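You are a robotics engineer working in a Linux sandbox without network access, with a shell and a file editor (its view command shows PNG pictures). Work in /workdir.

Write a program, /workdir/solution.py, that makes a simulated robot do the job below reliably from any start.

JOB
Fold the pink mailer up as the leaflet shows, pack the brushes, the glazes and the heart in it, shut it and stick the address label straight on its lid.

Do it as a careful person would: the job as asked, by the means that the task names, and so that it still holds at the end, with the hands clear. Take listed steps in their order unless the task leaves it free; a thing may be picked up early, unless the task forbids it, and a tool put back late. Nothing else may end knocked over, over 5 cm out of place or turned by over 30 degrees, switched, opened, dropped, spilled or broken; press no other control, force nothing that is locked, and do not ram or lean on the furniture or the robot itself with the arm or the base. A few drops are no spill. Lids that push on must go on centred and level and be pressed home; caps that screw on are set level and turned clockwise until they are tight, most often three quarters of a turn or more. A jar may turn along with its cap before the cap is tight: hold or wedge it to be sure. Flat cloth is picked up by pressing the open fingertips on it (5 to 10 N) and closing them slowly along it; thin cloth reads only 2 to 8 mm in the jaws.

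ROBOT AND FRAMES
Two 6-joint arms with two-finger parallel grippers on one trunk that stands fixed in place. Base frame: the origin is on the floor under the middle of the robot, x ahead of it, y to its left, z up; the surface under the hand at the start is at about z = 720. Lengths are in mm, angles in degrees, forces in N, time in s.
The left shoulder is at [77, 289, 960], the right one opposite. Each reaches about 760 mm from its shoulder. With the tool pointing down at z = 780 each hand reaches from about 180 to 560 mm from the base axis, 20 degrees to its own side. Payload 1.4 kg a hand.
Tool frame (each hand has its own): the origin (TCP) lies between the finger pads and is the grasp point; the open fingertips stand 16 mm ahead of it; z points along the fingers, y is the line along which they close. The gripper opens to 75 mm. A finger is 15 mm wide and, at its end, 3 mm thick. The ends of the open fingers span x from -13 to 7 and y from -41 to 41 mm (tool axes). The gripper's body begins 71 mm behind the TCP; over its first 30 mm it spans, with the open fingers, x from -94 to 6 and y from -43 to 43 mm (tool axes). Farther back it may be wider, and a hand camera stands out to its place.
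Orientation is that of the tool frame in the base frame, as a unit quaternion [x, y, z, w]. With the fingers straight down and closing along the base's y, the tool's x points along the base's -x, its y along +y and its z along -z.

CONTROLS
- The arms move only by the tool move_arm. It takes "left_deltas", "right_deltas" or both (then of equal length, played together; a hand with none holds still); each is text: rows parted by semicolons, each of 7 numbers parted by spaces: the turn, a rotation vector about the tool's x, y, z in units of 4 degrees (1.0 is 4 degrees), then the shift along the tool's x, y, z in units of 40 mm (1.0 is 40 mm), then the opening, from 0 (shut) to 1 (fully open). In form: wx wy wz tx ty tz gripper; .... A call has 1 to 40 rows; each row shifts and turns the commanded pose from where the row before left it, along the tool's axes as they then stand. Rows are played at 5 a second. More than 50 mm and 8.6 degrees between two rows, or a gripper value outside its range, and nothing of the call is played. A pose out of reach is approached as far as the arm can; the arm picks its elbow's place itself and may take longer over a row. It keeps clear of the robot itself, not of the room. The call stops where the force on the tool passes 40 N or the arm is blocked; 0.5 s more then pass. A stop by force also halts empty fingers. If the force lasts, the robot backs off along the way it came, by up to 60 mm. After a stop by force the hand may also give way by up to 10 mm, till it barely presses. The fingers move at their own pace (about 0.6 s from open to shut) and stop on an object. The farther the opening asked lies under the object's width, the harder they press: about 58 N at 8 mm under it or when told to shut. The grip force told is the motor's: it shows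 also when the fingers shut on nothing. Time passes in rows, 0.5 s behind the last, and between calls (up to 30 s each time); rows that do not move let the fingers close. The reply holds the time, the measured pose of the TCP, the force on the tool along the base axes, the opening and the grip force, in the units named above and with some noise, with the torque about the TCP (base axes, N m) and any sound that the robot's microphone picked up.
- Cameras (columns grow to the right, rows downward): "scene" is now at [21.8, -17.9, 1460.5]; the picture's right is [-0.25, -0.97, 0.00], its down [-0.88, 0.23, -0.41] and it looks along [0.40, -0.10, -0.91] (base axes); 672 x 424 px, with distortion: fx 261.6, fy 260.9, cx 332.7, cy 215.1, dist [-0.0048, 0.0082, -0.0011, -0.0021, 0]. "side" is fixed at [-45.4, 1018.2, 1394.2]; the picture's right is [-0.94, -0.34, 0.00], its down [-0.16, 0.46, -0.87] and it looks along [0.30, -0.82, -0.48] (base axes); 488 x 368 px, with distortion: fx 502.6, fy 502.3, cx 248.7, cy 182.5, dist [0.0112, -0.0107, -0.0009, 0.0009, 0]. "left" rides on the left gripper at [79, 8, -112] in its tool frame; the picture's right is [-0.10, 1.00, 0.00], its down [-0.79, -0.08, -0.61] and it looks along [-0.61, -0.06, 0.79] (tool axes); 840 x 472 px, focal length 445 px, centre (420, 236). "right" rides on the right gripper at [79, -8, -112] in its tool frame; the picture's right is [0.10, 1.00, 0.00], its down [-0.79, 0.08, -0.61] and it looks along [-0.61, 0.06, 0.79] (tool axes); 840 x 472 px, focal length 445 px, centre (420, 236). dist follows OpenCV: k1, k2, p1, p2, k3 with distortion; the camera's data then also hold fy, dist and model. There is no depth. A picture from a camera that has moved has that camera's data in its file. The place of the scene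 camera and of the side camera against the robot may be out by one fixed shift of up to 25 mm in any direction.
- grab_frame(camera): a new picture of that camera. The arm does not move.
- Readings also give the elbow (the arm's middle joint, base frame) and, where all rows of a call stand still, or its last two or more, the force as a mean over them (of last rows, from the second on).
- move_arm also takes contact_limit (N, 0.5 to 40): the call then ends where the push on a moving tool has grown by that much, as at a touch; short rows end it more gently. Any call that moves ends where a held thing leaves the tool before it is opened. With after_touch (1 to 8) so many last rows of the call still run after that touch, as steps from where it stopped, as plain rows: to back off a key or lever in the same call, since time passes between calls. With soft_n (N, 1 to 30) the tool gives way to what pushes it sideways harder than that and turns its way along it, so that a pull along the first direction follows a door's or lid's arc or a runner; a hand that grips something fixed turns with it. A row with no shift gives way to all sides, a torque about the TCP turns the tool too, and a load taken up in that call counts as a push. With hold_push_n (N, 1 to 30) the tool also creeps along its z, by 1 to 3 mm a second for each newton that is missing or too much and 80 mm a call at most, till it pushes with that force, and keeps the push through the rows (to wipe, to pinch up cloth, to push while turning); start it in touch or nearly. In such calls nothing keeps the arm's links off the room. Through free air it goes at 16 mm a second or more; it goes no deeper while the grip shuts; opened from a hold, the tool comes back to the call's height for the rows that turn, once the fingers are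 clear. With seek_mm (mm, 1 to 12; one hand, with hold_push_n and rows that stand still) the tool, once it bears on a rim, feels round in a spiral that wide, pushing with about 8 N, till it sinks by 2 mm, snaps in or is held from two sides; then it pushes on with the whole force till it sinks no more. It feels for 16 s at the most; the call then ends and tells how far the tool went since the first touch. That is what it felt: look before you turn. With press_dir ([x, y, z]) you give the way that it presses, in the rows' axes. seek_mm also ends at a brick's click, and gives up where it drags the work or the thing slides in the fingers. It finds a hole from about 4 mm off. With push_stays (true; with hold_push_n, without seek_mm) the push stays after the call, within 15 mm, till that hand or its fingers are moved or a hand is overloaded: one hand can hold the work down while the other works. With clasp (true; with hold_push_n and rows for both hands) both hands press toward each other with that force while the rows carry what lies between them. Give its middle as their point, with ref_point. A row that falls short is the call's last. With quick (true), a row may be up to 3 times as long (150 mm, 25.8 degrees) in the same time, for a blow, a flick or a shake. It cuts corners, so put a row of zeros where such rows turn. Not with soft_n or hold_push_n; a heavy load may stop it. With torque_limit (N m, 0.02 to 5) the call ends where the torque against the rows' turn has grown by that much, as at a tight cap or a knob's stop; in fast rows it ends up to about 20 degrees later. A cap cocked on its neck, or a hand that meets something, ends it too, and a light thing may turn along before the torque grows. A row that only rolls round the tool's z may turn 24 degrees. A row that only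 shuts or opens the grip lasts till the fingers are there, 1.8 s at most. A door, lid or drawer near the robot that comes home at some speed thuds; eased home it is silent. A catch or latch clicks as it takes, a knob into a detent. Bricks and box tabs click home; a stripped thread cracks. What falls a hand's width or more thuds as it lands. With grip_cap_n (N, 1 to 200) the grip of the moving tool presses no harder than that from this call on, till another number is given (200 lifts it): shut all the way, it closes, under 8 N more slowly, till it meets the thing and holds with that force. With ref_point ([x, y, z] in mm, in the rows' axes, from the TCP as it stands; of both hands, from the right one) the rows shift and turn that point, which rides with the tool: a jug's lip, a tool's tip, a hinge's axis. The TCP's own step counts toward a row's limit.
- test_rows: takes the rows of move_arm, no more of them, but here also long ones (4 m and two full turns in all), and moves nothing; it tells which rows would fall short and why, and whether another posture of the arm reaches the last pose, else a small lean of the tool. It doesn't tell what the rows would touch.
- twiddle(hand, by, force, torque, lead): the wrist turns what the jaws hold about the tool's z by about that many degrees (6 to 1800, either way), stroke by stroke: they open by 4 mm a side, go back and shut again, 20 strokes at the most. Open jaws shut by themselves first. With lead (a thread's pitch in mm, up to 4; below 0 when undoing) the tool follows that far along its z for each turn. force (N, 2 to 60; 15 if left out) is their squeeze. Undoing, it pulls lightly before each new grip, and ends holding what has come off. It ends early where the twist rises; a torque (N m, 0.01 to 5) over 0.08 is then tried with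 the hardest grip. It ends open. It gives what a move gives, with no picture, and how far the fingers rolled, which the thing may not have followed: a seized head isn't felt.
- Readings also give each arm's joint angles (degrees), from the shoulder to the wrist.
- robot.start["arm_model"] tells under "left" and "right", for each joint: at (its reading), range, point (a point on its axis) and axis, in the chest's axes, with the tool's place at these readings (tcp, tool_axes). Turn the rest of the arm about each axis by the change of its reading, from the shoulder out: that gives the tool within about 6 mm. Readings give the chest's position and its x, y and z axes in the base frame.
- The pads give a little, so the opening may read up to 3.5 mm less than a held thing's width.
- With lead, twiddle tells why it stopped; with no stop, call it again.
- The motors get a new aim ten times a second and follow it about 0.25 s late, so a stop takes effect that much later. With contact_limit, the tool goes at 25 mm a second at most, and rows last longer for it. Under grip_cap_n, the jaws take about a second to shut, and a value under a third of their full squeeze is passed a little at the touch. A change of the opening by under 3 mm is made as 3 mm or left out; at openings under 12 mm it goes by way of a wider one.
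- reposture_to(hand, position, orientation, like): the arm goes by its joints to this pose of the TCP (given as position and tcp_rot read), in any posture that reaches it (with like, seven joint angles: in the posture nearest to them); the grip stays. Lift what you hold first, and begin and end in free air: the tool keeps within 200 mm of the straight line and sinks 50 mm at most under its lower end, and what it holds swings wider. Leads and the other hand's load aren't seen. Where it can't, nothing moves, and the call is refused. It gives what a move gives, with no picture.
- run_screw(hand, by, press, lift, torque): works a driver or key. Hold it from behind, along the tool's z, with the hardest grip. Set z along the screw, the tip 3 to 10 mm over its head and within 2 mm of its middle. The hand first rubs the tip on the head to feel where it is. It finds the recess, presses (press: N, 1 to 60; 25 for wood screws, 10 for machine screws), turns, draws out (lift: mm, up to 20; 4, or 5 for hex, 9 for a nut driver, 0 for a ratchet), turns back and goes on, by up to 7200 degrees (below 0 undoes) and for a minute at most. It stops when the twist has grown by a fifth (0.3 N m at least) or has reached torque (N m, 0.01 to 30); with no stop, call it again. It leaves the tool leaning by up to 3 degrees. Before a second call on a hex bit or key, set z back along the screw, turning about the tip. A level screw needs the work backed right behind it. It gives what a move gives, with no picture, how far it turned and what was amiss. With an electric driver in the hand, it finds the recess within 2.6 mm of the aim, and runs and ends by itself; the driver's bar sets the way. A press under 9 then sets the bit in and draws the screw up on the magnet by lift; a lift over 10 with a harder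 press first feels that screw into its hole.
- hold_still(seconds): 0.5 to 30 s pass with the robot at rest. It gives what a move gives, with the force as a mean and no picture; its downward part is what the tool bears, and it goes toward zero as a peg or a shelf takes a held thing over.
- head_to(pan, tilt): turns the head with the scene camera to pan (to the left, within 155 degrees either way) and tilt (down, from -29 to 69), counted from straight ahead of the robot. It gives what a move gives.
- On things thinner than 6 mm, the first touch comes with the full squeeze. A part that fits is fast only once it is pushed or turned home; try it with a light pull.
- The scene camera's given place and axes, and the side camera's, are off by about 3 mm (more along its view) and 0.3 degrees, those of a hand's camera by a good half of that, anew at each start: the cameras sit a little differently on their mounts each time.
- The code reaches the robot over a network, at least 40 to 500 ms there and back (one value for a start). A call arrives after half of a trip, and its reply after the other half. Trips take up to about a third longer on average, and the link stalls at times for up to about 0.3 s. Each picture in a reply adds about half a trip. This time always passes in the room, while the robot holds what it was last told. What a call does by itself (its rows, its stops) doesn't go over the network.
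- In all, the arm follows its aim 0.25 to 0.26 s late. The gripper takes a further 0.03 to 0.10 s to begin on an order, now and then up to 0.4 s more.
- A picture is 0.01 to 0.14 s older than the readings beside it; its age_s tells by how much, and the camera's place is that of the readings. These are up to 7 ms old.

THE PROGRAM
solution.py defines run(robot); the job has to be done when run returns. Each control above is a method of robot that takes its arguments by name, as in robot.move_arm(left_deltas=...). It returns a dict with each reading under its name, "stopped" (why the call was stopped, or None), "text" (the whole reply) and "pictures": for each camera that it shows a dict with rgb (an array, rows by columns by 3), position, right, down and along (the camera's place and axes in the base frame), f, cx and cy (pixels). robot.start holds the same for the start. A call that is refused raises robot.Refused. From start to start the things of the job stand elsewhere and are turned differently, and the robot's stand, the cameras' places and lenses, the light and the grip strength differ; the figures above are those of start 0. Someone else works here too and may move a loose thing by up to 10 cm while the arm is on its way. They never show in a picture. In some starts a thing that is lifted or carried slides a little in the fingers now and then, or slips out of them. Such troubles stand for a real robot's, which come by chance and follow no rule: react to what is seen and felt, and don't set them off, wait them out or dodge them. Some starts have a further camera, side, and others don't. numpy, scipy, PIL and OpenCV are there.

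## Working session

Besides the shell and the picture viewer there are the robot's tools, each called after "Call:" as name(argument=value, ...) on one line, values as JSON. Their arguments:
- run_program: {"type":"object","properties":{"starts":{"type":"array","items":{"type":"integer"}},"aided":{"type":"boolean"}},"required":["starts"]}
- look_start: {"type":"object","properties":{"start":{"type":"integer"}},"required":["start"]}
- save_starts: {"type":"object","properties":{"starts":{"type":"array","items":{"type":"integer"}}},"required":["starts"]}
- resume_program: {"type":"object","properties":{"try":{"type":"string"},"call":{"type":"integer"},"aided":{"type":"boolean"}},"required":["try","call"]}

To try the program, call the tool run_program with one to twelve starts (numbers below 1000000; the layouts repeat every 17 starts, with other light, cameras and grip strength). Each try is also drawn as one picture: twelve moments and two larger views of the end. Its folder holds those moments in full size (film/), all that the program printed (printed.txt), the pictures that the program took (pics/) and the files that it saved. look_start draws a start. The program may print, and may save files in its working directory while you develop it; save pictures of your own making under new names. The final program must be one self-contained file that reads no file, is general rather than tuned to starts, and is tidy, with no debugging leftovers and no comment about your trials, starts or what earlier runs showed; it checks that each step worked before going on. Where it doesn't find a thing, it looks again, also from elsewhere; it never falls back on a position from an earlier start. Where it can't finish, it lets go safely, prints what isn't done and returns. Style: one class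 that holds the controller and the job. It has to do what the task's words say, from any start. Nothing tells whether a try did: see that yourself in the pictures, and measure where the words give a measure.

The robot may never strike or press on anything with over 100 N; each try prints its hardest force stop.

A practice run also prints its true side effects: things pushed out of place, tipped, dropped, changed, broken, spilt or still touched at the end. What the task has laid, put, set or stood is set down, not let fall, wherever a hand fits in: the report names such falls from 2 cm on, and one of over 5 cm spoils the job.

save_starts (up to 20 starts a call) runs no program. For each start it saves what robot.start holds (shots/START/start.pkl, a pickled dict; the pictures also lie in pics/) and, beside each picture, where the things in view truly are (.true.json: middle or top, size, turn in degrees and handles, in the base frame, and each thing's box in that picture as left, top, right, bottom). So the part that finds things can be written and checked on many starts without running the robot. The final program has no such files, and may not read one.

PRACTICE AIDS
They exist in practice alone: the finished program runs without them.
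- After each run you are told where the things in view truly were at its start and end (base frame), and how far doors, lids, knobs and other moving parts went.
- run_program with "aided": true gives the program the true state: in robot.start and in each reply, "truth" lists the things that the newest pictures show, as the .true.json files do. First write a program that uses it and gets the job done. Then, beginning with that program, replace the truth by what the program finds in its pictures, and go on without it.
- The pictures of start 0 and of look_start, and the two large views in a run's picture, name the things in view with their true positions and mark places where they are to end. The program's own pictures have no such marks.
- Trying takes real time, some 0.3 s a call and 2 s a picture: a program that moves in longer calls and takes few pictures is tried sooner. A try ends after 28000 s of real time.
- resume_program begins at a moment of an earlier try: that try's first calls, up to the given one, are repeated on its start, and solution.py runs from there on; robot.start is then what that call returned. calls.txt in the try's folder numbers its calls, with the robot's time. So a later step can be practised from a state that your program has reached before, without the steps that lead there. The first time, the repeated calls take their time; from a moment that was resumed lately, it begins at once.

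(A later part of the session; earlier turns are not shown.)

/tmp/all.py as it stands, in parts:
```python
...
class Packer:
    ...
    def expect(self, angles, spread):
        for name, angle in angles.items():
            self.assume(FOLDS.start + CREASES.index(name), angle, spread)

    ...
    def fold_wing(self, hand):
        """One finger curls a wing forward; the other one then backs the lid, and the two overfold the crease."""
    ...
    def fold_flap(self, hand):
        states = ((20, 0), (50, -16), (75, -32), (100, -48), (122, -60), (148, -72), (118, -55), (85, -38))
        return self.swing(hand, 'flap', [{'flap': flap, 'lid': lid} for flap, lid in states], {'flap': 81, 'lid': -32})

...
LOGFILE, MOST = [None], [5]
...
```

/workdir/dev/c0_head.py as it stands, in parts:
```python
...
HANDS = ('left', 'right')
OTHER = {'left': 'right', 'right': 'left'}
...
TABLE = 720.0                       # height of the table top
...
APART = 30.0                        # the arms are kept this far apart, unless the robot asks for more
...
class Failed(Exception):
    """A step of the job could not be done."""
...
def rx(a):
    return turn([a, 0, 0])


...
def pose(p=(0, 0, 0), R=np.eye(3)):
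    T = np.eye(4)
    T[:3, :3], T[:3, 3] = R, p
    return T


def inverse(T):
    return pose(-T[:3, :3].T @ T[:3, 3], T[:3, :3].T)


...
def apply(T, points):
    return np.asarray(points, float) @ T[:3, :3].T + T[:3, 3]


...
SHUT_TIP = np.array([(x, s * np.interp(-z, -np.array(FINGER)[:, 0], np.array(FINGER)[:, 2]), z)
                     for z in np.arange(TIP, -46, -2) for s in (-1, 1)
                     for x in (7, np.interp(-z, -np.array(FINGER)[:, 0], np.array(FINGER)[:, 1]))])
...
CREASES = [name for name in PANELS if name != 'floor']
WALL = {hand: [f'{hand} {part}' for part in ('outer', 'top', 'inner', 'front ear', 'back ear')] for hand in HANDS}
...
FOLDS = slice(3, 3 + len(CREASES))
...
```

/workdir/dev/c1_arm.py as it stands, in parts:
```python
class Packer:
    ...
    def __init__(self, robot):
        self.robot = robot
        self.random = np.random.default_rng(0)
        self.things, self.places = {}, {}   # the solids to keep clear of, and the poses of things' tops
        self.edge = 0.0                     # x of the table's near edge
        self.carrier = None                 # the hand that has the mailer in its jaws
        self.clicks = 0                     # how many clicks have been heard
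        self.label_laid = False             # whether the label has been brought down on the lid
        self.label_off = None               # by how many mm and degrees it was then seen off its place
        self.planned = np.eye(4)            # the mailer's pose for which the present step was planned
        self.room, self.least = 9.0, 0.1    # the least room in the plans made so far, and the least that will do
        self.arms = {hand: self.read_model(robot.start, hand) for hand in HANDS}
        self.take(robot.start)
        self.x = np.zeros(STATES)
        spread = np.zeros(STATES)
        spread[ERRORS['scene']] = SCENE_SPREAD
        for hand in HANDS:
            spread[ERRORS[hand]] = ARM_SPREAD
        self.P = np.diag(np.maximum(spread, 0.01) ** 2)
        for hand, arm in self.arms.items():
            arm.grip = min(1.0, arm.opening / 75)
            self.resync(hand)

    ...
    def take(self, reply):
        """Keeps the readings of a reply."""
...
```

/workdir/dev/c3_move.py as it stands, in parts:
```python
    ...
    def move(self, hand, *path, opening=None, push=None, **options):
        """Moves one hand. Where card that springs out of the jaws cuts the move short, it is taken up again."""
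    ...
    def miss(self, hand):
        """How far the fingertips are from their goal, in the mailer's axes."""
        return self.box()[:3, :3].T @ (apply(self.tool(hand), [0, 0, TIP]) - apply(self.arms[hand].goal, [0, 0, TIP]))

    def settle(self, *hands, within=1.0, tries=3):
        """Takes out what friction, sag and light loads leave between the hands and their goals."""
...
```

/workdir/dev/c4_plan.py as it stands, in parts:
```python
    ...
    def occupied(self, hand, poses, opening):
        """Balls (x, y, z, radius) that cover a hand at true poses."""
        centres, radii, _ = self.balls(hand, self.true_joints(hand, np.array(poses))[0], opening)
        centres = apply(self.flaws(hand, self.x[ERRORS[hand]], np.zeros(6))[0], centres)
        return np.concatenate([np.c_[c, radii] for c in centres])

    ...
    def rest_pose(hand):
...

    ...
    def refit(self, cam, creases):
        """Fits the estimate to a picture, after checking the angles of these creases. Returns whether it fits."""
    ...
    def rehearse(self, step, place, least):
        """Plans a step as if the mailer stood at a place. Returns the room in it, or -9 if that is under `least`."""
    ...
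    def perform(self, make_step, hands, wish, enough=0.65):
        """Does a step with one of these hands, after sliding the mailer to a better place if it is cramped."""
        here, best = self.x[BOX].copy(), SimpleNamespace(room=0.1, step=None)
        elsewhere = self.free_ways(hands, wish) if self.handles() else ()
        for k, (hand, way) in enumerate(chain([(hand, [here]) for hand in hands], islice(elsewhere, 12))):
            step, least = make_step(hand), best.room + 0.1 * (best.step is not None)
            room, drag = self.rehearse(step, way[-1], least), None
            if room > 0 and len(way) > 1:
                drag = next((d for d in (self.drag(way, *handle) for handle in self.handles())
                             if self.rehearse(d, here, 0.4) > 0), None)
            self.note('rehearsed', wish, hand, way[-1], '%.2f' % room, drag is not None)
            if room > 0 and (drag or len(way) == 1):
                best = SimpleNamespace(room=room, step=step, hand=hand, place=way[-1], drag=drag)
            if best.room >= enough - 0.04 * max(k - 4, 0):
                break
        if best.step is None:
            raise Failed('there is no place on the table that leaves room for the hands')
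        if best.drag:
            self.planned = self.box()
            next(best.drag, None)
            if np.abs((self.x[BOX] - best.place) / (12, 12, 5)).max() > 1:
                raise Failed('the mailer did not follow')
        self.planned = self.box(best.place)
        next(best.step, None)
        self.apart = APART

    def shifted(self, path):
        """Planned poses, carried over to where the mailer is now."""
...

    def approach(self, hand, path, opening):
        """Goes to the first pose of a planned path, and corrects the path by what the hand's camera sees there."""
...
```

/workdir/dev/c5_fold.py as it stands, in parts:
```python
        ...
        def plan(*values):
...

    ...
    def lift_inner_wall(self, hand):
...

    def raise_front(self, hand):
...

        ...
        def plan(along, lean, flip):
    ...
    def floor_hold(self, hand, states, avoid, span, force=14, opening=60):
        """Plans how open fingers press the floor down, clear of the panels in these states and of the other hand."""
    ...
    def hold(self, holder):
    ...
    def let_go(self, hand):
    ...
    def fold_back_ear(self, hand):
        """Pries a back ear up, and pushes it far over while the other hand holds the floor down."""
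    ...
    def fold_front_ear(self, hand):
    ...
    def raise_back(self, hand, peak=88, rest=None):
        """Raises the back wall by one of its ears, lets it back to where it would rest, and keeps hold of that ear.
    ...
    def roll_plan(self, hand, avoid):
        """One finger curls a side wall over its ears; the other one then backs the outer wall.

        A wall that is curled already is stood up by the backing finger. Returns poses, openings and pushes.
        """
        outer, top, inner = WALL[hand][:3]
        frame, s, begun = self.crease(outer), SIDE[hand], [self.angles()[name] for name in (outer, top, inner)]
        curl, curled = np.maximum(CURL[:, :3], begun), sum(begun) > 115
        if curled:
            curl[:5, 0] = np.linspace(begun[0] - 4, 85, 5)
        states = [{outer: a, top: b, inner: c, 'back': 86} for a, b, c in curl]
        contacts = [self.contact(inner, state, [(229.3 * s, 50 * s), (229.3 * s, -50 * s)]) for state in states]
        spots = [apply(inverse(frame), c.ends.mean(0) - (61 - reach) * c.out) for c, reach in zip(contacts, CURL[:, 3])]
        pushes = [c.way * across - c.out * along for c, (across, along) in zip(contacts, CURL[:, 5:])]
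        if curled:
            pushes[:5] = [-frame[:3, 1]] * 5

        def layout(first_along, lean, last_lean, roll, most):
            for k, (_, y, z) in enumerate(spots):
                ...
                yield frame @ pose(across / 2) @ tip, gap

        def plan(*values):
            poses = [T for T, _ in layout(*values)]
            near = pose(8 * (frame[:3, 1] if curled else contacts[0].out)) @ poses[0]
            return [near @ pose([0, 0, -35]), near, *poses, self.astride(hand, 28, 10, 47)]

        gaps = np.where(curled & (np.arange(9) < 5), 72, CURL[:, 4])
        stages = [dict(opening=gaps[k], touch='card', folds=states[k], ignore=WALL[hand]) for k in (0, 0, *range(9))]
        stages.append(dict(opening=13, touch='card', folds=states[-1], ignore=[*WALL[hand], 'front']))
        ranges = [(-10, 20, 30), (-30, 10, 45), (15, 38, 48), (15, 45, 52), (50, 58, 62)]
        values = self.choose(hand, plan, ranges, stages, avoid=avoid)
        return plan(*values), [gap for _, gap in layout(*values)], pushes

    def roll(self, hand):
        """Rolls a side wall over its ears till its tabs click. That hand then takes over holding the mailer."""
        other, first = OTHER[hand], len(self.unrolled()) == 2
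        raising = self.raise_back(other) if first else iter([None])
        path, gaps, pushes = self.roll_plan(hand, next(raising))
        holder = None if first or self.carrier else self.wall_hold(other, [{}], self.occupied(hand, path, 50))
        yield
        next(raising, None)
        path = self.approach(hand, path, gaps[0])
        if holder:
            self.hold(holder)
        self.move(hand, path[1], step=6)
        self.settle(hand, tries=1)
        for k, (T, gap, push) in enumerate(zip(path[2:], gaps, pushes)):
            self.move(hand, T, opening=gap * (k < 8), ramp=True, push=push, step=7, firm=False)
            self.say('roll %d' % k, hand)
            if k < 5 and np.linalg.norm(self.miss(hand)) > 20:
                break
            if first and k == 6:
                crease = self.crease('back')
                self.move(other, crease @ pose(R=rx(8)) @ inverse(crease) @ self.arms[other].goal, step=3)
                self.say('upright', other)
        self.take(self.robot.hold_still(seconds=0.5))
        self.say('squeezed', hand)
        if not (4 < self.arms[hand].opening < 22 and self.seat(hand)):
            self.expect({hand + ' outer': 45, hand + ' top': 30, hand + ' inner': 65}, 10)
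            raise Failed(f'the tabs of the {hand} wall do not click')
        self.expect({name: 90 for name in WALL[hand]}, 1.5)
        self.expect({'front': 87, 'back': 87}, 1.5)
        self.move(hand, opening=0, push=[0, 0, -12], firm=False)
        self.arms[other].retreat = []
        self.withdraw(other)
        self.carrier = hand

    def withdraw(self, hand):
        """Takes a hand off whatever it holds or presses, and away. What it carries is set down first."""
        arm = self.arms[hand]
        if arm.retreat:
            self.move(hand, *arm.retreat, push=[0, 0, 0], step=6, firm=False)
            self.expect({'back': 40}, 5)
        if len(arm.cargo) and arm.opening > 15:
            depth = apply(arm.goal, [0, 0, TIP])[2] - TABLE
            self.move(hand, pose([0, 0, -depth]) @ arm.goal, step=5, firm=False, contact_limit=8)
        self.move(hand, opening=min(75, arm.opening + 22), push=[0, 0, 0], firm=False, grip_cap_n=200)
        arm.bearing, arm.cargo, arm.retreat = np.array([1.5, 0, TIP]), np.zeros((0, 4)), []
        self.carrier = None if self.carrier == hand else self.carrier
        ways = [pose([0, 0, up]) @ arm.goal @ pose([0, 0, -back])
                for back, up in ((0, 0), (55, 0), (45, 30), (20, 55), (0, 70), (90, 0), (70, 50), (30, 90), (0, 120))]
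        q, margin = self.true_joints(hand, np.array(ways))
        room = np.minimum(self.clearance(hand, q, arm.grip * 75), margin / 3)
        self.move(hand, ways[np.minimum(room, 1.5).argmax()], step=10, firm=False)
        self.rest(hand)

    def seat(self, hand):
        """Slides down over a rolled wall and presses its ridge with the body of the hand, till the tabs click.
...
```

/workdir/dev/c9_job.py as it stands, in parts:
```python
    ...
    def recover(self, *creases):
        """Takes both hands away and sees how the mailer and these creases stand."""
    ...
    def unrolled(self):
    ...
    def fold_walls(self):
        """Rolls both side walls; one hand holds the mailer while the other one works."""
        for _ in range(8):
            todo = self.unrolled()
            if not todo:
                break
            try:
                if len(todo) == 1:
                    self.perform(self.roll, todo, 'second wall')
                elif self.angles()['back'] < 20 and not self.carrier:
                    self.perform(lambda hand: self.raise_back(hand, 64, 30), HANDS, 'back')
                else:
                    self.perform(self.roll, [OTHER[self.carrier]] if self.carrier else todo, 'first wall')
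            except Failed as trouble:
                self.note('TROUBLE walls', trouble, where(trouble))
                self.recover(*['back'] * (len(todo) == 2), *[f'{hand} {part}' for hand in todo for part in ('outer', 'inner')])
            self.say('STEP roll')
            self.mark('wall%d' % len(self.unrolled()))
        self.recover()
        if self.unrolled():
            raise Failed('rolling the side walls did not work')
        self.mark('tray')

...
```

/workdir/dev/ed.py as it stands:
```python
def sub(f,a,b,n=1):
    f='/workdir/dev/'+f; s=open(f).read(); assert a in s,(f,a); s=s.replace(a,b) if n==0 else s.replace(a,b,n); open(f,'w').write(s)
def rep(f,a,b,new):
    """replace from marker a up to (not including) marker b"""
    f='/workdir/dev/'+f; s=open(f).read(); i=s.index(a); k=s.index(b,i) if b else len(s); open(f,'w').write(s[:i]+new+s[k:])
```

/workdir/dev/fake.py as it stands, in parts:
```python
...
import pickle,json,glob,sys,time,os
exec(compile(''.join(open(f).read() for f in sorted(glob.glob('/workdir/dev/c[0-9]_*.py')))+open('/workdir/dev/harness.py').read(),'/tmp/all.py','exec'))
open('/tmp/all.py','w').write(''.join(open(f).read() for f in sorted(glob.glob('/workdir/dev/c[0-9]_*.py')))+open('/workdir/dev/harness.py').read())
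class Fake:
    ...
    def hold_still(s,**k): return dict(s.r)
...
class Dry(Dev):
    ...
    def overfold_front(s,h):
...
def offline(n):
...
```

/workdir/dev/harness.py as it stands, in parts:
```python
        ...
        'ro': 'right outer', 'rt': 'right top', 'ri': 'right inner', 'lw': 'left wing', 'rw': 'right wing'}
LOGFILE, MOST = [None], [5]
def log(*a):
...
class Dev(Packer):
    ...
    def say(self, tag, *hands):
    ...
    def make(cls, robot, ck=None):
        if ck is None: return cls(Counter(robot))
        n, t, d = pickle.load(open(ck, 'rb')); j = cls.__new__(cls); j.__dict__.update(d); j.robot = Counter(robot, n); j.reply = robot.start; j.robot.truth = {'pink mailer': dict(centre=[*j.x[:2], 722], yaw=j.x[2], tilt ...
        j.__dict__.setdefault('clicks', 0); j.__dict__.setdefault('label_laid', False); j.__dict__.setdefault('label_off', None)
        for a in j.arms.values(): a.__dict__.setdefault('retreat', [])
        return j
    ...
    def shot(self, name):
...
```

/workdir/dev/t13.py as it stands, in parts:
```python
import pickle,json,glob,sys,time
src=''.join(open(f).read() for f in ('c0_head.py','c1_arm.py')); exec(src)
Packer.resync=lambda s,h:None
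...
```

```bash
cd /workdir/dev; cat > /tmp/p3.py <<'EOF'
from ed import *
sub('c1_arm.py', """        self.clicks = 0 """, """        self.apart = APART
        self.unfinished = set()             # the creases whose bending was broken off
        self.clicks = 0 """)
sub('harness.py', "j.__dict__.setdefault('clicks', 0);", "j.__dict__.setdefault('clicks', 0); j.__dict__.setdefault('apart', APART); j.__dict__.setdefault('unfinished', set()); j.take(robot.start);")
sub('harness.py', "LOGFILE, MOST = [None], [5]", "LOGFILE, MOST = [None], [7]")
sub('c5_fold.py', """            near = pose(8 * (frame[:3, 1] if curled else contacts[0].out)) @ poses[0]
""", """            if not curled:
                poses[0] = pose([0, 0, TABLE - apply(poses[0], SHUT_TIP)[:, 2].min()]) @ poses[0]
            near = pose(frame[:3, :3] @ ([0, 8, 0] if curled else [0, 17, 3])) @ poses[0]
""")
sub('c5_fold.py', "stages = [dict(opening=gaps[k], touch='card', folds=states[k], ignore=WALL[hand]) for k in (0, 0, *range(9))]",
 "stages = [dict(opening=gaps[k], touch='card' if k else 'all', folds=states[k], ignore=WALL[hand]) for k in (0, 0, *range(9))]")
sub('c5_fold.py', """        if curled:
            pushes[:5] = [-frame[:3, 1]] * 5
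""", """        pushes[0] = frame[:3, :3] @ [0, -1.5, -1.5]
        if curled:
            pushes[:5] = [-frame[:3, 1]] * 5
""")
sub('c5_fold.py', "return plan(*values), [gap for _, gap in layout(*values)], pushes", "return plan(*values), [gap for _, gap in layout(*values)], pushes, states")
rep('c5_fold.py', "    def roll(self, hand):", "    def withdraw(", '''    def roll(self, hand):
        """Rolls a side wall over its ears till its tabs click, while the other hand holds the back wall up or the floor down."""
        other, first = OTHER[hand], len(self.unrolled()) == 2
        raising = self.raise_back(other) if first else iter([None])
        planned, gaps, pushes, states = self.roll_plan(hand, next(raising))
        holder = None if first else self.floor_hold(other, states[::6], self.occupied(hand, planned, 50), (20, 50, 70), 16, 30)
        yield
        next(raising, None)
        path = self.approach(hand, planned, gaps[0])
        if holder:
            self.hold(holder)
        self.move(hand, path[1], step=6)
        self.settle(hand, tries=2)
        self.move(hand, pose([0, 0, -3]) @ path[1], push=pushes[0] * [0, 0, 1])
        for k, (gap, push) in enumerate(zip(gaps, pushes)):
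            self.move(hand, path[2 + k], opening=gap * (k < 8), ramp=True, push=push, step=7, firm=False)
            self.say('roll %d' % k, hand)
            if k < 5 and np.linalg.norm(self.miss(hand)) > 20:
                break
            if k == 3:
                self.expect({name: states[k][name] for name in WALL[hand][:3]}, 10)
                if self.refit(self.shot('scene'), []):
                    path = self.shifted(planned)
                self.say('refit')
            if first and k == 6:
                crease = self.crease('back')
                self.move(other, crease @ pose(R=rx(8)) @ inverse(crease) @ self.arms[other].goal, step=3)
                self.say('upright', other)
        self.take(self.robot.hold_still(seconds=0.5))
        self.say('squeezed', hand)
        if not (4 < self.arms[hand].opening < 22 and self.seat(hand)):
            self.expect({hand + ' outer': 45, hand + ' top': 30, hand + ' inner': 65}, 10)
            raise Failed(f'the tabs of the {hand} wall do not click')
        self.expect({name: 90 for name in WALL[hand]}, 1.5)
        self.expect({'front': 87, 'back': 87}, 1.5)
        self.arms[other].retreat = []
        self.withdraw(hand)
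        if holder:
            self.let_go(other)
        self.recover()

''')
sub('c9_job.py', """        self.recover()
        if self.unrolled():""", """        if self.unrolled():""")
EOF
PYTHONPATH=. python3 /tmp/p3.py; cd ..; grep -v -E "why|gauge" runs/074_start36/log.txt | awk '/MARK tray/{c=1} c' | head -24 | cut -c1-230;  grep -v -E "why|gauge" runs/074_start39/log.txt | awk '/MARK bending_the_front_by_38/{c=1} c' | head -16 | cut -c1-200; tail -8 runs/074_start34/log.txt | cut -c1-250
```

```text
MARK tray call 425 time 901 cpu 55
  rehearsed lid left [349.3  -9.9 -78.4] 1.03 False
  track left 198 0.88 moved [ 0.2 -0.9 -0.4]
#431 t924 holds r miss[ 4.  -3.5 -1.8] F[ 0 -1 15] o30 | 
#433 t926 wing 0 l miss[-0.5 -2.3 -6.9] F[-1  2 -2] o20 | 
#434 t928 wing 10 l miss[-0.9  2.4 -6.5] F[-1  3 -1] o30 | B91 lw7
#435 t929 wing 35 l miss[-2.7  5.9 -6.6] F[-2  3 -1] o44 | lw28
#436 t930 wing 60 l miss[-1.5  4.1 -5.2] F[-2  3  0] o55 | lw53
#437 t931 wing 90 l miss[-2.2 -0.6 -4.8] F[-2  1  0] o52 | lw84
#438 t933 wing 112 l miss[-0.6 -5.6 -4.6] F[-2 -2  0] o42 | B90 lw111
#439 t934 wing 132 l miss[-0.6 -4.5 -4.3] F[-3  0  1] o30 | lw132
#440 t935 wing 152 l miss[-1.1 -3.6 -4. ] F[-3 -1  1] o20 | lw148
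#441 t938 held l miss[-0.8 -3.6 -3.9] F[-3 -1 -1] o20 | 
  track scene 499 0.99 moved [-1.2  0.9  0.4]
#451 t962 watched | box[343, -7, 721] y-79 t0 F89 B90 lfe89 lbe89 rfe89 rbe89 lo89 lt90 li89 ro89 rt90 ri89 lw85 | off [ 5.3 -2.9  0.7]  
#451 t962 STEP bending the wing by 74 degrees | box[343, -7, 721] y-79 t0 F89 B90 lfe89 lbe89 rfe89 rbe89 lo89 lt90 li89 ro89 rt90 ri89 lw85 | off [ 5.3 -2.9  0.7]  
  rehearsed lid right [348.3  -9.9 -78.3] 0.86 False
  track right 193 0.86 moved [ 1.1  0.2 -0. ]
  TROUBLE bending the wing by 74 degrees there is no clear way for the left hand perform:1191 fold_wing:1791 hold:1401 go:1023 route:1014
  track scene 497 1.00 moved [-1.1  0.1  0.2]
#459 t981 watched | box[343, -7, 721] y-79 t0 F89 B90 lfe89 lbe89 rfe89 rbe89 lo89 lt90 li89 ro89 rt90 ri89 lw85 | off [ 5.3 -2.6  0.8]  
#459 t981 STEP bending the wing by 74 degrees | box[343, -7, 721] y-79 t0 F89 B90 lfe89 lbe89 rfe89 rbe89 lo89 lt90 li89 ro89 rt90 ri89 lw85 | off [ 5.3 -2.6  0.8]  
  rehearsed lid right [348.3  -9.6 -78.2] 0.89 False
  track right 193 0.87 moved [ 0.9  0.1 -0.1]
MARK bending_the_front_by_38_degrees call 288 time 649 cpu 44
  rehearsed front left [486.4 -21.5 -86.7] -9.00 False
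  rehearsed front right [486.4 -21.5 -86.7] -9.00 False
  rehearsed front right [442.4 -36.2 -64.8] -9.00 False
  rehearsed front left [ 446.2  -34.3 -111.9] -9.00 False
  rehearsed front right [458.8 -52.2 -73.7] -9.00 False
  rehearsed front right [ 441.2 -100.7  -63.9] -9.00 False
  rehearsed front left [ 457.3    5.9 -106.3] -9.00 False
  rehearsed front left [ 443.9  -86.2 -116.5] -9.00 False
  rehearsed front left [ 442.1   25.  -116.8] -9.00 False
  rehearsed front left [ 466.1  -42.3 -101. ] -9.00 False
  rehearsed front left [ 466.8  -85.5 -100.9] -9.00 False
  rehearsed front right [471.7 -66.6 -83.4] -9.00 False
  rehearsed front right [464.8   6.3 -72.3] -9.00 False
  rehearsed front right [473.1 -14.6 -85.6] -9.00 False
  TROUBLE bending the front by 66 degrees there is no place on the table that leaves room for the hands until_done:2201 perform:1184
  track left 176 0.92 moved [-0.2 -0.6  0. ]
  track right 185 1.00 moved [-0.9  1.   0. ]
  track right 189 0.94 moved [ 0.2  1.  -0. ]
  !18 ["right hand out of reach, approached as far as the arm can: row 14 (row 14: the arm would meet the robot's body; short by 3.0 mm and 5.0 degrees)"]
  realign right [ -0.  -41.7  -6.1]
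  !19 ["right hand out of reach, approached as far as the arm can: row 1 (row 1: the arm would meet the robot's body; short by 4.0 mm and 8.0 degrees)"]
FAILED an arm was stopped: out of reach go:1026 realign:791 drive:825 <genexpr>:825 send:836
box[275, -116, 721] y-119 t0 
```

```bash
cd /workdir/dev; sed -n 1,200p dry.py | head -60 | cut -c1-200; for s in 29 30 31 32 33 35 36 39; do cp ../runs/074_start$s/world.pkl worlds/$((s%17)).pkl; done; ls worlds; grep -h "^edge" ../runs/074_*/log.txt | cut -c1-30
```

```text
exec(open('/workdir/dev/fake.py').read())
for n in sys.argv[1:]:
    LOGFILE[0]=open(f'/tmp/dry{n}.txt','w')
    j=offline(int(n)); j.WHY=int(os.environ.get('WHY',0))
    try: j.survey(); j.fold(); j.fill(); j.shut(); j.label(); log('DONE')
    except Failed as e: log('FAILED',e,where(e))
0.pkl
1.pkl
10.pkl
11.pkl
12.pkl
13.pkl
14.pkl
15.pkl
16.pkl
2.pkl
3.pkl
4.pkl
5.pkl
6.pkl
7.pkl
8.pkl
9.pkl
edge 240 leaflet [ 723.2 -150.
edge 5 leaflet [667.  -89.6 72
edge 235 leaflet [737.9 -89.6 
edge 235 leaflet [735.3   6.1 
edge 285 leaflet [783.9 -93.7 
edge 340 leaflet [846.5 -85.2 
edge 5 leaflet [674.7 -28.5 72
edge 335 leaflet [ 834.  -100.
```

```bash
cd /workdir/dev; cat fake.py | cut -c1-190 | head -50; cat > fmap.py <<'EOF'
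exec(open('/workdir/dev/fake.py').read())
LOGFILE[0]=open('/dev/null','w')
E={'left back ear':98,'right back ear':98}; F={**E,'front':82}; FE={**F,'left front ear':94,'right front ear':94}
IN={**FE,'left inner':16,'right inner':16}
def wall(h): return {n:90 for n in WALL[h]}
TR={**wall('left'),**wall('right'),'front':89,'back':89}
STEPS={'bear':({},lambda j:j.fold_back_ear('left')),'pry':(E,lambda j:j.raise_front('left')),'over':({**E,'front':47},lambda j:j.overfold_front('left')),
 'fear':(F,lambda j:j.fold_front_ear('left')),'inner':(FE,lambda j:j.lift_inner_wall('left')),'back':(IN,lambda j:j.raise_back('left',64,30)),
 'first':({**IN,'back':30},lambda j:j.roll('left')),'second':({**IN,**wall('right'),'front':87,'back':87},lambda j:j.roll('left')),
 'wing':(TR,lambda j:j.fold_wing('left')),'flap':({**TR,'left wing':86,'right wing':86},lambda j:j.fold_flap('left'))}
j=offline(8); j.things={}; j.edge=0
for h in HANDS: j.arms[h].goal=j.rest_pose(h)
for name in sys.argv[1:]:
    folds,mk=STEPS[name]; j.x[FOLDS]=[folds.get(n,0) for n in CREASES]
    print(name,'(left hand); columns yaw -135 -120 -105 -90 -75 -60 -45 for y=-160 | -60 | 40')
    for x in (340,380,420,460):
        print(x,' | '.join(' '.join('%2s'%(('%d'%(min(r,1.9)*10)) if r>0 else '.') for r in [j.rehearse(mk(j),np.array([x,y,a],float),0.1) for a in range(-135,-44,15)]) for y in (-160,-60,40)),flush=True)
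EOF
time (OMP_NUM_THREADS=1 python3 fmap.py over pry > /tmp/f1.txt & OMP_NUM_THREADS=1 python3 fmap.py fear inner > /tmp/f2.txt; wait); cat /tmp/f1.txt /tmp/f2.txt
```

```text
"""offline stand-in robot: ideal kinematics, no physics; for syntax/planner checks"""
import pickle,json,glob,sys,time,os
exec(compile(''.join(open(f).read() for f in sorted(glob.glob('/workdir/dev/c[0-9]_*.py')))+open('/workdir/dev/harness.py').read(),'/tmp/all.py','exec'))
open('/tmp/all.py','w').write(''.join(open(f).read() for f in sorted(glob.glob('/workdir/dev/c[0-9]_*.py')))+open('/workdir/dev/harness.py').read())
class Fake:
    Refused=RuntimeError
    def __init__(s,n):
        s.start=pickle.load(open(f'/workdir/shots/{n}/start.pkl','rb')); s.r=dict(s.start); s.j=Packer(s); s.rows=0; s.width={h:0 for h in HANDS}
        s.T={h:s.j.arms[h].read for h in HANDS}; s.things={}
        for f in glob.glob(f'/workdir/shots/{n}/pics/*.true.json'):
            for t in json.load(open(f))['things']: s.things[t['name']]=t
    def move_arm(s,**k):
        n=0
        for h in HANDS:
            if h+'_deltas' in k:
                rows=k[h+'_deltas'].split(';'); n=len(rows)
                for row in rows:
                    v=np.array(row.split(),float); assert np.linalg.norm(v[:3])*4<8.6 and np.linalg.norm(v[3:6])*40<50
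                    s.T[h]=s.T[h]@pose(v[3:6]*40,turn(v[:3]*4))
                q=s.j.solve(h,s.T[h])[0]
                s.r.update({h+'_joint angles':list(np.insert(q,2,0)),h+'_position':s.T[h][:3,3],h+'_tcp_rot':Rotation.from_matrix(s.T[h][:3,:3]).as_quat(),h+'_opening':max(v[6]*75,s.width[h]
        s.r.update(stopped=None,text='',time=s.r['time']+n*0.2+0.9); return dict(s.r)
    def hold_still(s,**k): return dict(s.r)
    def head_to(s,**k): return dict(s.r)
    def grab_frame(s,**k): return {}
class Dry(Dev):
    KEEP=False
    def shot(s,n): return None
    def realign(s,h): pass
    def settle(s,*a,**k): pass
    def track(s,c,**k): return True
    def gauge(s,*a): return False
    def heave(s,g): return True
    def overfold_front(s,h):
        g=super().overfold_front(h); next(g); yield; s.holding(h,2.5,next,g,None)
    def say(s,tag,*h):
        if tag.startswith('STEP'): log(tag,'t%d'%s.reply['time'],'cpu %d'%(time.process_time()-s.t0),s.x[:3])
    def lab(s,*a): pass
    def mark(s,n): pass
    def pry(s,g): return True
    def seat(s,h): return True
    def miss(s,h): return np.zeros(3)
    def seek(s,cam,name,*a): s.keep(name,s.places[name]); return True
    def spot_label_old(s,h):
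        p=s.places['label'][:3,3]; s.look(h,p,0.25*unit((p-s.arms[h].base)*[1,1,0])-[0,0,1],(130,170,260))
    def locate(s,cam,name,frame,*a): return 1.0,frame
    def holding(s,h,w,f,*a):
        s.robot.r.width[h]=w
        try: return f(*a)
        finally: s.robot.r.width[h]=0
over (left hand); columns yaw -135 -120 -105 -90 -75 -60 -45 for y=-160 | -60 | 40
340  .  .  .  9 10 11  8 |  .  .  3 12 11 12 11 |  .  .  5 10 12 13 11
380  .  .  .  4 10 14 14 |  .  .  . 10 14 15 15 |  .  .  . 10 14 15 15
420  .  .  .  .  9 13 10 |  .  .  .  4 11 15 15 |  .  .  .  4 11 15 14
460  .  .  .  .  4 10 10 |  .  .  .  .  9 12 15 |  .  .  .  . 10 14 15
pry (left hand); columns yaw -135 -120 -105 -90 -75 -60 -45 for y=-160 | -60 | 40
340  .  . 12 15  9  5  . |  .  4 10 15 10 10 10 | 10 10 11 15 10 10 12
380  .  . 10 19 19 19 10 |  .  . 10 14 19 19 19 |  7  2 10 10 19 19 19
420  .  .  . 18 19 19 19 |  .  .  6 11 19 19 19 |  .  .  5 10 19 19 19
460  .  .  . 10 19 19 19 |  .  .  . 11 19 19 19 |  .  .  . 10 13 19 19
fear (left hand); columns yaw -135 -120 -105 -90 -75 -60 -45 for y=-160 | -60 | 40
340 13 12 11 10  .  .  . | 12 19 11 11  7  .  . | 15 19 19 12 10  1  .
380 18 19 15 10  .  .  . | 11 12 19 13 10  .  . | 19 10 19 11 13  8  .
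420 19 19 18 10  .  .  . | 18 19 10 12 10  .  . | 19 19 13 10 10 10  .
460 10 19 15 11  1  .  . | 18 19 16 11 11  .  . | 19 19 13 13 10 10  .
inner (left hand); columns yaw -135 -120 -105 -90 -75 -60 -45 for y=-160 | -60 | 40
340 10 10 10 10 10  8 10 | 10 10 10 10 10 10 10 | 10 10 10 10 10 10 10
380 10 10 10 10 10 10 10 | 10 10 10 10 10 10 10 | 10 10 10 10 10 10 10
420 10 10 10 10 10  5  3 | 10 10 10 10 10 10 10 | 10 10 11 11 10 10 10
460  8 10 10 10 10  1  . | 10 10 10 10 10 10 10 | 10 10 10 10 10 10 10
real	5m52.733s
user	7m39.817s
sys	0m2.513s
```

```bash
cd /workdir/dev; (OMP_NUM_THREADS=1 nohup python3 fmap.py bear back first second wing flap > /tmp/f1.txt 2>&1 &) ; cd ..; cat dev/c7_pack.py; grep -v -E "why|gauge" runs/074_start35/log.txt | awk '/MARK bending_the_flap/{c=1} c' | sed -E 's/ [lrFB][a-z]*(8[5-9]|9[0-3])\b//g' | cut -c1-250 | head -70
```

```text
    # ------------------------------------------------------------ packing

    def packed(self, name):
        """Whether a thing was last seen in the tray, clear of where the wings and the flap come down."""
        good = GOODS[name]
        outline = disc(good.length / 2) if name == 'heart' else oblong(good.length, good.width - 2)
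        X, Y, _ = apply(inverse(self.box()) @ self.places[name], np.c_[outline, 0 * outline[:, 0]]).T
        return np.abs(X).max() < 86 and -55 < Y.min() and Y.max() < 63

    def find(self, hand, name):
        """Seeks a thing that is not where it was: from the head, and then with a hand's camera from several places."""
        self.rest(hand)
        if self.seek(self.watch(), name, 330, 180):
            return
        last = self.places[name][:3, 3]
        for point in (last, *(last + rz(angle) @ [90, 0, 0] for angle in (0, 120, 240)), self.box()[:3, 3]):
            with suppress(Failed):
                if self.seek(self.look_down(hand, point), name, 130 + np.linalg.norm(point - last), 180):
                    return
        raise Failed(f'the {name} cannot be found')

    @staticmethod
    def grip_on(good, lean, roll, flip):
        """The tool's pose in the frame of a thing's top, with the fingertips just above what it lies on."""
        grip = pose([good.handle, 0, 0], rx(roll) @ rz(180 * (flip > 0)) @ ry(-lean) @ DOWN) @ pose([1, 0, 6 - TIP])
        tips = apply(grip, [(x, y * (good.width / 2 + 5), TIP) for x in (-4, 7) for y in (-1, 1)])
        return pose([0, 0, 3.5 - good.height - tips[:, 2].min()]) @ grip

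    def carry_plan(self, hand, name, target, ranges, merit=None, first=0):
        """The grip on a thing, and its next place, that suit both the picking up and, from stage 3, the setting down."""
        good, wide = GOODS[name], min(GOODS[name].width + 22, 75)

        def plan(*values):
            grip = self.grip_on(good, *values[:3])
            A, B = self.places[name] @ grip, target(*values[3:]) @ grip
            return [A @ VIEW, pose([0, 0, 30]) @ A, A, pose([0, 0, 85]) @ B, B][first:]

        stages = [dict(opening=wide), dict(opening=wide, ignore=[name]), dict(opening=wide, touch='all', ignore=[name, 'board']),
                  dict(opening=good.width), dict(opening=good.width + 7, touch='all', ignore=['floor', name])]
        ranges = [(-45, 15, 65), (-28, 0, 28), (-1, 0, 1), *ranges]
        values = self.choose(hand, plan, ranges, stages[first:], merit, jumps=(0, -1))
        self.planned = self.box()
        return self.grip_on(good, *values[:3]), target(*values[3:])

    def pack_plan(self, hand, name, first=0):
        """How a thing is carried into the tray."""
        good = GOODS[name]

        def target(around):
            return self.box() @ pose([0, good.row, CARD + good.height], rz(good.yaw + 180 * (around > 0)))

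        return self.carry_plan(hand, name, target, [(-1, 0, 1)], first=first)

    def fetch_plan(self, hand, name):
        """How a thing is carried to a free and handy place on the table."""
        good = GOODS[name]
        solids = [block(self.box(), 200, 122, 0, 65), *(solid for key, solid in self.things.items() if key != name)]
        rim = rim_points(oblong(good.length, good.width), 10)[0] - [0, 0, good.height - 3]

        def target(x, y, yaw):
            return pose([x, -SIDE[hand] * y, TABLE + good.height], rz(yaw))

        def merit(*values):
            points = apply(target(*values[3:]), rim)
            return min(points[:, 0].min() - self.edge, *(distance(solid, points).min() - 15 for solid in solids)) / 25

        return self.carry_plan(hand, name, target, [(350, 420, 500), (60, 220, 460), (-180, 0, 180)], merit)

    def pick(self, hand, name, make_plan):
        """Picks a thing up from where the hand's camera sees it. Returns the grip on it and its next place."""
        arm, good = self.arms[hand], GOODS[name]
        for _ in range(5):
            grip, place = make_plan(hand, name)
            planned = self.places[name]
            self.go(hand, planned @ grip @ VIEW, min(good.width + 22, 75))
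            if not self.seek(self.shot(hand), name, 35, 18):
                self.find(hand, name)
            elif np.abs(difference(self.places[name], planned)).max() < 14:
                break
        else:
            raise Failed(f'the {name} cannot be made out')
        T = self.places[name] @ grip
        self.move(hand, pose([0, 0, 24]) @ T, step=10)
        self.settle(hand, tries=2)
        self.move(hand, T, step=6)
        self.settle(hand, tries=1)
        self.move(hand, opening=0, grip_cap_n=12)
        self.say('gripped', hand)
        if not -6 < arm.opening - good.width < 5:
            raise Failed(f'the fingers missed the {name}')
        del self.things[name]
        along = np.linspace(-1, 1, 7) * (good.length - good.width) / 2
        arm.cargo = np.c_[apply(inverse(grip), [(x, 0, -good.height / 2) for x in along]), np.full(7, good.width / 2)]
        self.move(hand, pose([0, 0, 30]) @ T, step=8)
        return grip, place

    def put(self, hand, name, T):
        """Sets down what a hand has carried to above a pose."""
        arm, good = self.arms[hand], GOODS[name]
        self.say('carried', hand)
        if arm.opening < good.width - 8:
            raise Failed(f'the {name} slipped out of the fingers')
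        self.move(hand, pose([0, 0, 24]) @ T, step=10)
        self.settle(hand, tries=2)
        self.move(hand, T, step=5)
        self.move(hand, push=[0, 0, -2])
        self.say('set', hand)
        self.move(hand, opening=good.width + 7, push=[0, 0, 0], grip_cap_n=200)
        arm.cargo = np.zeros((0, 4))
        self.move(hand, pose([0, 0, 24]) @ T, step=6)

    def fetch(self, hand, name):
        """Moves a thing to a handier place first, unless one grip suits both where it lies and the tray."""
        self.room = 9.0
        with suppress(Failed):
            self.pack_plan(hand, name)
            if self.room > 0.45:
                return
        grip, place = self.pick(hand, name, self.fetch_plan)
        self.go(hand, pose([0, 0, 50]) @ place @ grip)
        self.put(hand, name, place @ grip)
        self.keep(name, place)

    def pack(self, hand, name):
        """Sets a thing down in the tray and nudges it back into its row."""
        arm, good = self.arms[hand], GOODS[name]
        self.pack_plan(hand, name, first=3)
        yield
        self.fetch(hand, name)
        grip, place = self.pick(hand, name, self.pack_plan)
        path = self.approach(hand, [pose([0, 0, z]) @ place @ grip for z in (85, 24, 0)], None)
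        self.put(hand, name, path[2])
        back, T = self.box()[:3, 1], pose([0, 0, 2]) @ path[2]
        if good.end > good.row:
            first, last = -good.width / 2 - 12, good.end - good.width / 2 - good.row - 4
            spread = 2 * max(last + good.row - 10, 0)
            self.move(hand, pose(first * back) @ path[1], opening=0, step=10)
            self.move(hand, pose(first * back) @ T, step=8)
            self.move(hand, pose((last - spread / 2) * back) @ T, opening=spread, ramp=True, step=4)
            self.settle(hand, tries=1)
            self.say('nudged', hand)
            self.move(hand, pose(-6 * back + [0, 0, 2]) @ arm.goal, step=6)
        self.move(hand, pose([0, 0, 65]) @ arm.goal, step=12)
        self.places[name] = pose((good.end - good.row) * back) @ path[2] @ inverse(grip)
        cam = self.look_down(hand, self.places[name][:3, 3])
        if not (self.refit(cam, ()) and self.seek(cam, name, 30, 18)):
            self.find(hand, name)
        self.say('packed')
MARK bending_the_flap_by_68_degrees call 639 time 1451 cpu 122
  rehearsed lid left [ 401.7 -116.   -87.8] 1.69 False
  seek left brushes 0.69 [-2.  -0.3  0. ]
#647 t1470 gripped l miss[-1.   1.2 -0.1] F[ 1 -1  0] o28 | 
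  !649 ['heard: thud', 'stopped in row 35 (left hand): the held thing left the tool; the commanded pose is now the measured one']
  TROUBLE packing the brushes the left arm was stopped on its way until_done:2201 perform:1191 pack:2006 approach:1200 go:1029
  track scene 584 0.99 moved [ 0.3 -0.2 -0. ]
#655 t1494 watched | box[399, -115, 721] y-88 t0 L-32 T81 | off [ 3.1 -1.2  0.2] lt+5 bru [-0.5 15.  11. ] y-180 t0
#655 t1494 STEP packing the brushes | box[399, -115, 721] y-88 t0 L-32 T81 | off [ 3.1 -1.2  0.2] lt+5 bru [-0.5 15.  11. ] y-180 t0
  rehearsed lid left [ 402.1 -116.2  -87.8] 1.56 False
  seek left brushes 0.03 [26.2 31.3 17.5]
  track scene 584 0.99 moved [-0.  0.  0.]
#659 t1509 watched | box[399, -115, 721] y-88 t0 L-32 T81 | off [ 3.  -1.1  0.2] lt+5 bru [-0.5 15.  11. ] y-180 t0
  seek scene brushes 0.86 [ -74.6 -317.1 -173.5]
  seek left brushes 0.45 [-2.4  4.2  0.5]
  track scene 585 1.00 moved [0. 0. 0.]
#663 t1530 watched | box[399, -115, 721] y-88 t0 L-32 T81 | off [ 3.  -1.1  0.2] lt+5 bru [-0.5 15.  11. ] y-180 t0
  seek scene brushes 0.85 [   0.    0. -180.]
  seek left brushes 0.50 [-2.8  1.1  1. ]
  track scene 585 0.99 moved [-0.1  0.  -0. ]
#667 t1550 watched | box[399, -115, 721] y-88 t0 L-32 T81 | off [ 3.  -1.1  0.2] lt+5 bru [-0.5 15.  11. ] y-180 t0
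  seek scene brushes 0.85 [  -1.6   -0.  -180. ]
  seek left brushes 0.43 [-0.3 12.9  0. ]
  track scene 587 0.99 moved [0.1 0.  0.1]
#671 t1572 watched | box[399, -115, 721] y-88 t0 L-32 T81 | off [ 3.  -1.1  0.3] lt+5 bru [-0.5 15.  11. ] y-180 t0
  seek scene brushes 0.85 [   1.6    0.  -178.5]
  seek left brushes 0.45 [-2.8  4.2 -1. ]
  track scene 585 0.99 moved [ 0.   0.1 -0. ]
#675 t1593 watched | box[399, -115, 721] y-88 t0 L-32 T81 | off [ 3.1 -1.   0.2] lt+5 bru [-0.5 15.  11. ] y-180 t0
  seek scene brushes 0.85 [  -1.6   -0.1 -180. ]
  TROUBLE packing the brushes the brushes cannot be made out until_done:2201 perform:1191 pack:2005 pick:1956
  track scene 587 0.99 moved [-0.  -0.1  0. ]
#680 t1602 watched | box[399, -115, 721] y-88 t0 L-32 T81 | off [ 3.1 -1.1  0.3] lt+5 bru [-0.5 15.  11. ] y-180 t0
#680 t1602 STEP packing the brushes | box[399, -115, 721] y-88 t0 L-32 T81 | off [ 3.1 -1.1  0.3] lt+5 bru [-0.5 15.  11. ] y-180 t0
MARK packing_the_brushes call 680 time 1602 cpu 159
  rehearsed lid left [ 402.1 -116.1  -87.7] 1.57 False
  seek left glazes 0.80 [-1.8 -1.7  1. ]
#688 t1619 gripped l miss[-0.7 -1.7 -2.1] F[ 0 -1  2] o26 | 
  realign left [ -0.5  -2.1 -10.4]
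  track left 52 0.60 moved [ 0.8 -0.4 -0.1]
#693 t1632 carried l miss[ 0.  -0.7  2.6] F[-1  0  0] o26 | 
#698 t1640 set l miss[ 0.8 -1.  11.7] F[1 1 9] o26 | 
#704 t1648 nudged l miss[ 1.4 -1.3  1.1] F[-3 -3  1] o25 | box[400, -115, 721] y-88 t0
  track left 65 0.78 moved [ 0.2 -1.  -0.7]
  seek left glazes 0.81 [-22.9   2.2  -1. ]
#708 t1655 packed | box[400, -115, 721] y-88 t0 L-32 T81 | off [ 3.1 -2.5 -0.5] lt+5 bru [ 1. 30. 11.] y-180 t0; gla [-2.2 -5.9 12. ] y-180 t0
#708 t1655 STEP packing the glazes | box[400, -115, 721] y-88 t0 L-32 T81 | off [ 3.1 -2.5 -0.5] lt+5 bru [ 1. 30. 11.] y-180 t0; gla [-2.2 -5.9 12. ] y-180 t0
MARK packing_the_glazes call 708 time 1655 cpu 163
  rehearsed lid left [ 403.1 -117.5  -88.5] 2.00 False
  seek left heart 0.88 [-0.7  1.6  2.5]
#716 t1679 gripped l miss[ 0.2  1.2 -2.4] F[ 0 -2  2] o54 | 
  realign left [ -1.8  -7.2 -18.1]
#719 t1688 carried l miss[0.6 1.  1.7] F[ 0  2 -1] o54 | 
#724 t1694 set l miss[ 1.1 -4.3 -2.6] F[1 0 3] o54 | 
  seek left heart 0.94 [-5.2 -1.3  0.5]
#733 t1709 gripped l miss[ 0.4 -1.8 -1.8] F[-1  1  1] o54 | 
  track left 165 0.69 moved [-0.3  0.6  0.3]
#737 t1722 carried l miss[-1.9 -0.1 -0.2] F[-1 -2 -1] o54 | 
#742 t1729 set l miss[ 1.6 -0.4  9.3] F[2 1 6] o54 | 
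  track left 155 0.54 moved [ 0.3  2.  -1.2]
  seek left heart 0.43 [ 20.6 -22.7  25.5]
  track scene 586 1.00 moved [-0.3 -1.   1.6]
#749 t1748 watched | box[400, -115, 721] y-88 t0 L-32 T81 | off [ 2.8 -0.9  0.3] lt+5 bru [ 1. 30. 11.] y-180 t0; gla [-1.2 -5.  12. ] y-180 t0; hea [  2.  -29.1  24. ] y-180 t35
  seek scene heart 0.65 [-112.4 -250.7   43. ]
#749 t1748 packed | box[400, -115, 721] y-88 t0 L-32 T81 | off [ 2.8 -0.9  0.3] lt+5 bru [ 1. 30. 11.] y-180 t0; gla [-1.2 -5.  12. ] y-180 t0; hea [  2.  -29.1  24. ] y-180 t35
#749 t1748 STEP packing the heart | box[400, -115, 721] y-88 t0 L-32 T81 | off [ 2.8 -0.9  0.3] lt+5 bru [ 1. 30. 11.] y-180 t0; gla [-1.2 -5.  12. ] y-180 t0; hea [  2.  -29.1  24. ] y-180 t35
  rehearsed lid right [ 402.8 -115.9  -87.7] 2.05 False
  seek right heart 0.40 [-3.7 14.1 -0.5]
  track scene 566 0.99 moved [ 0.1 -0.2  0. ]
#753 t1760 watched | box[400, -115, 721] y-88 t0 L-32 T81 | off [ 2.8 -1.1  0.3] lt+5 bru [ 1. 30. 11.] y-180 t0; gla [-1.2 -5.  12. ] y-180 t0; hea [  2.  -29.1  24. ] y-180 t35
```

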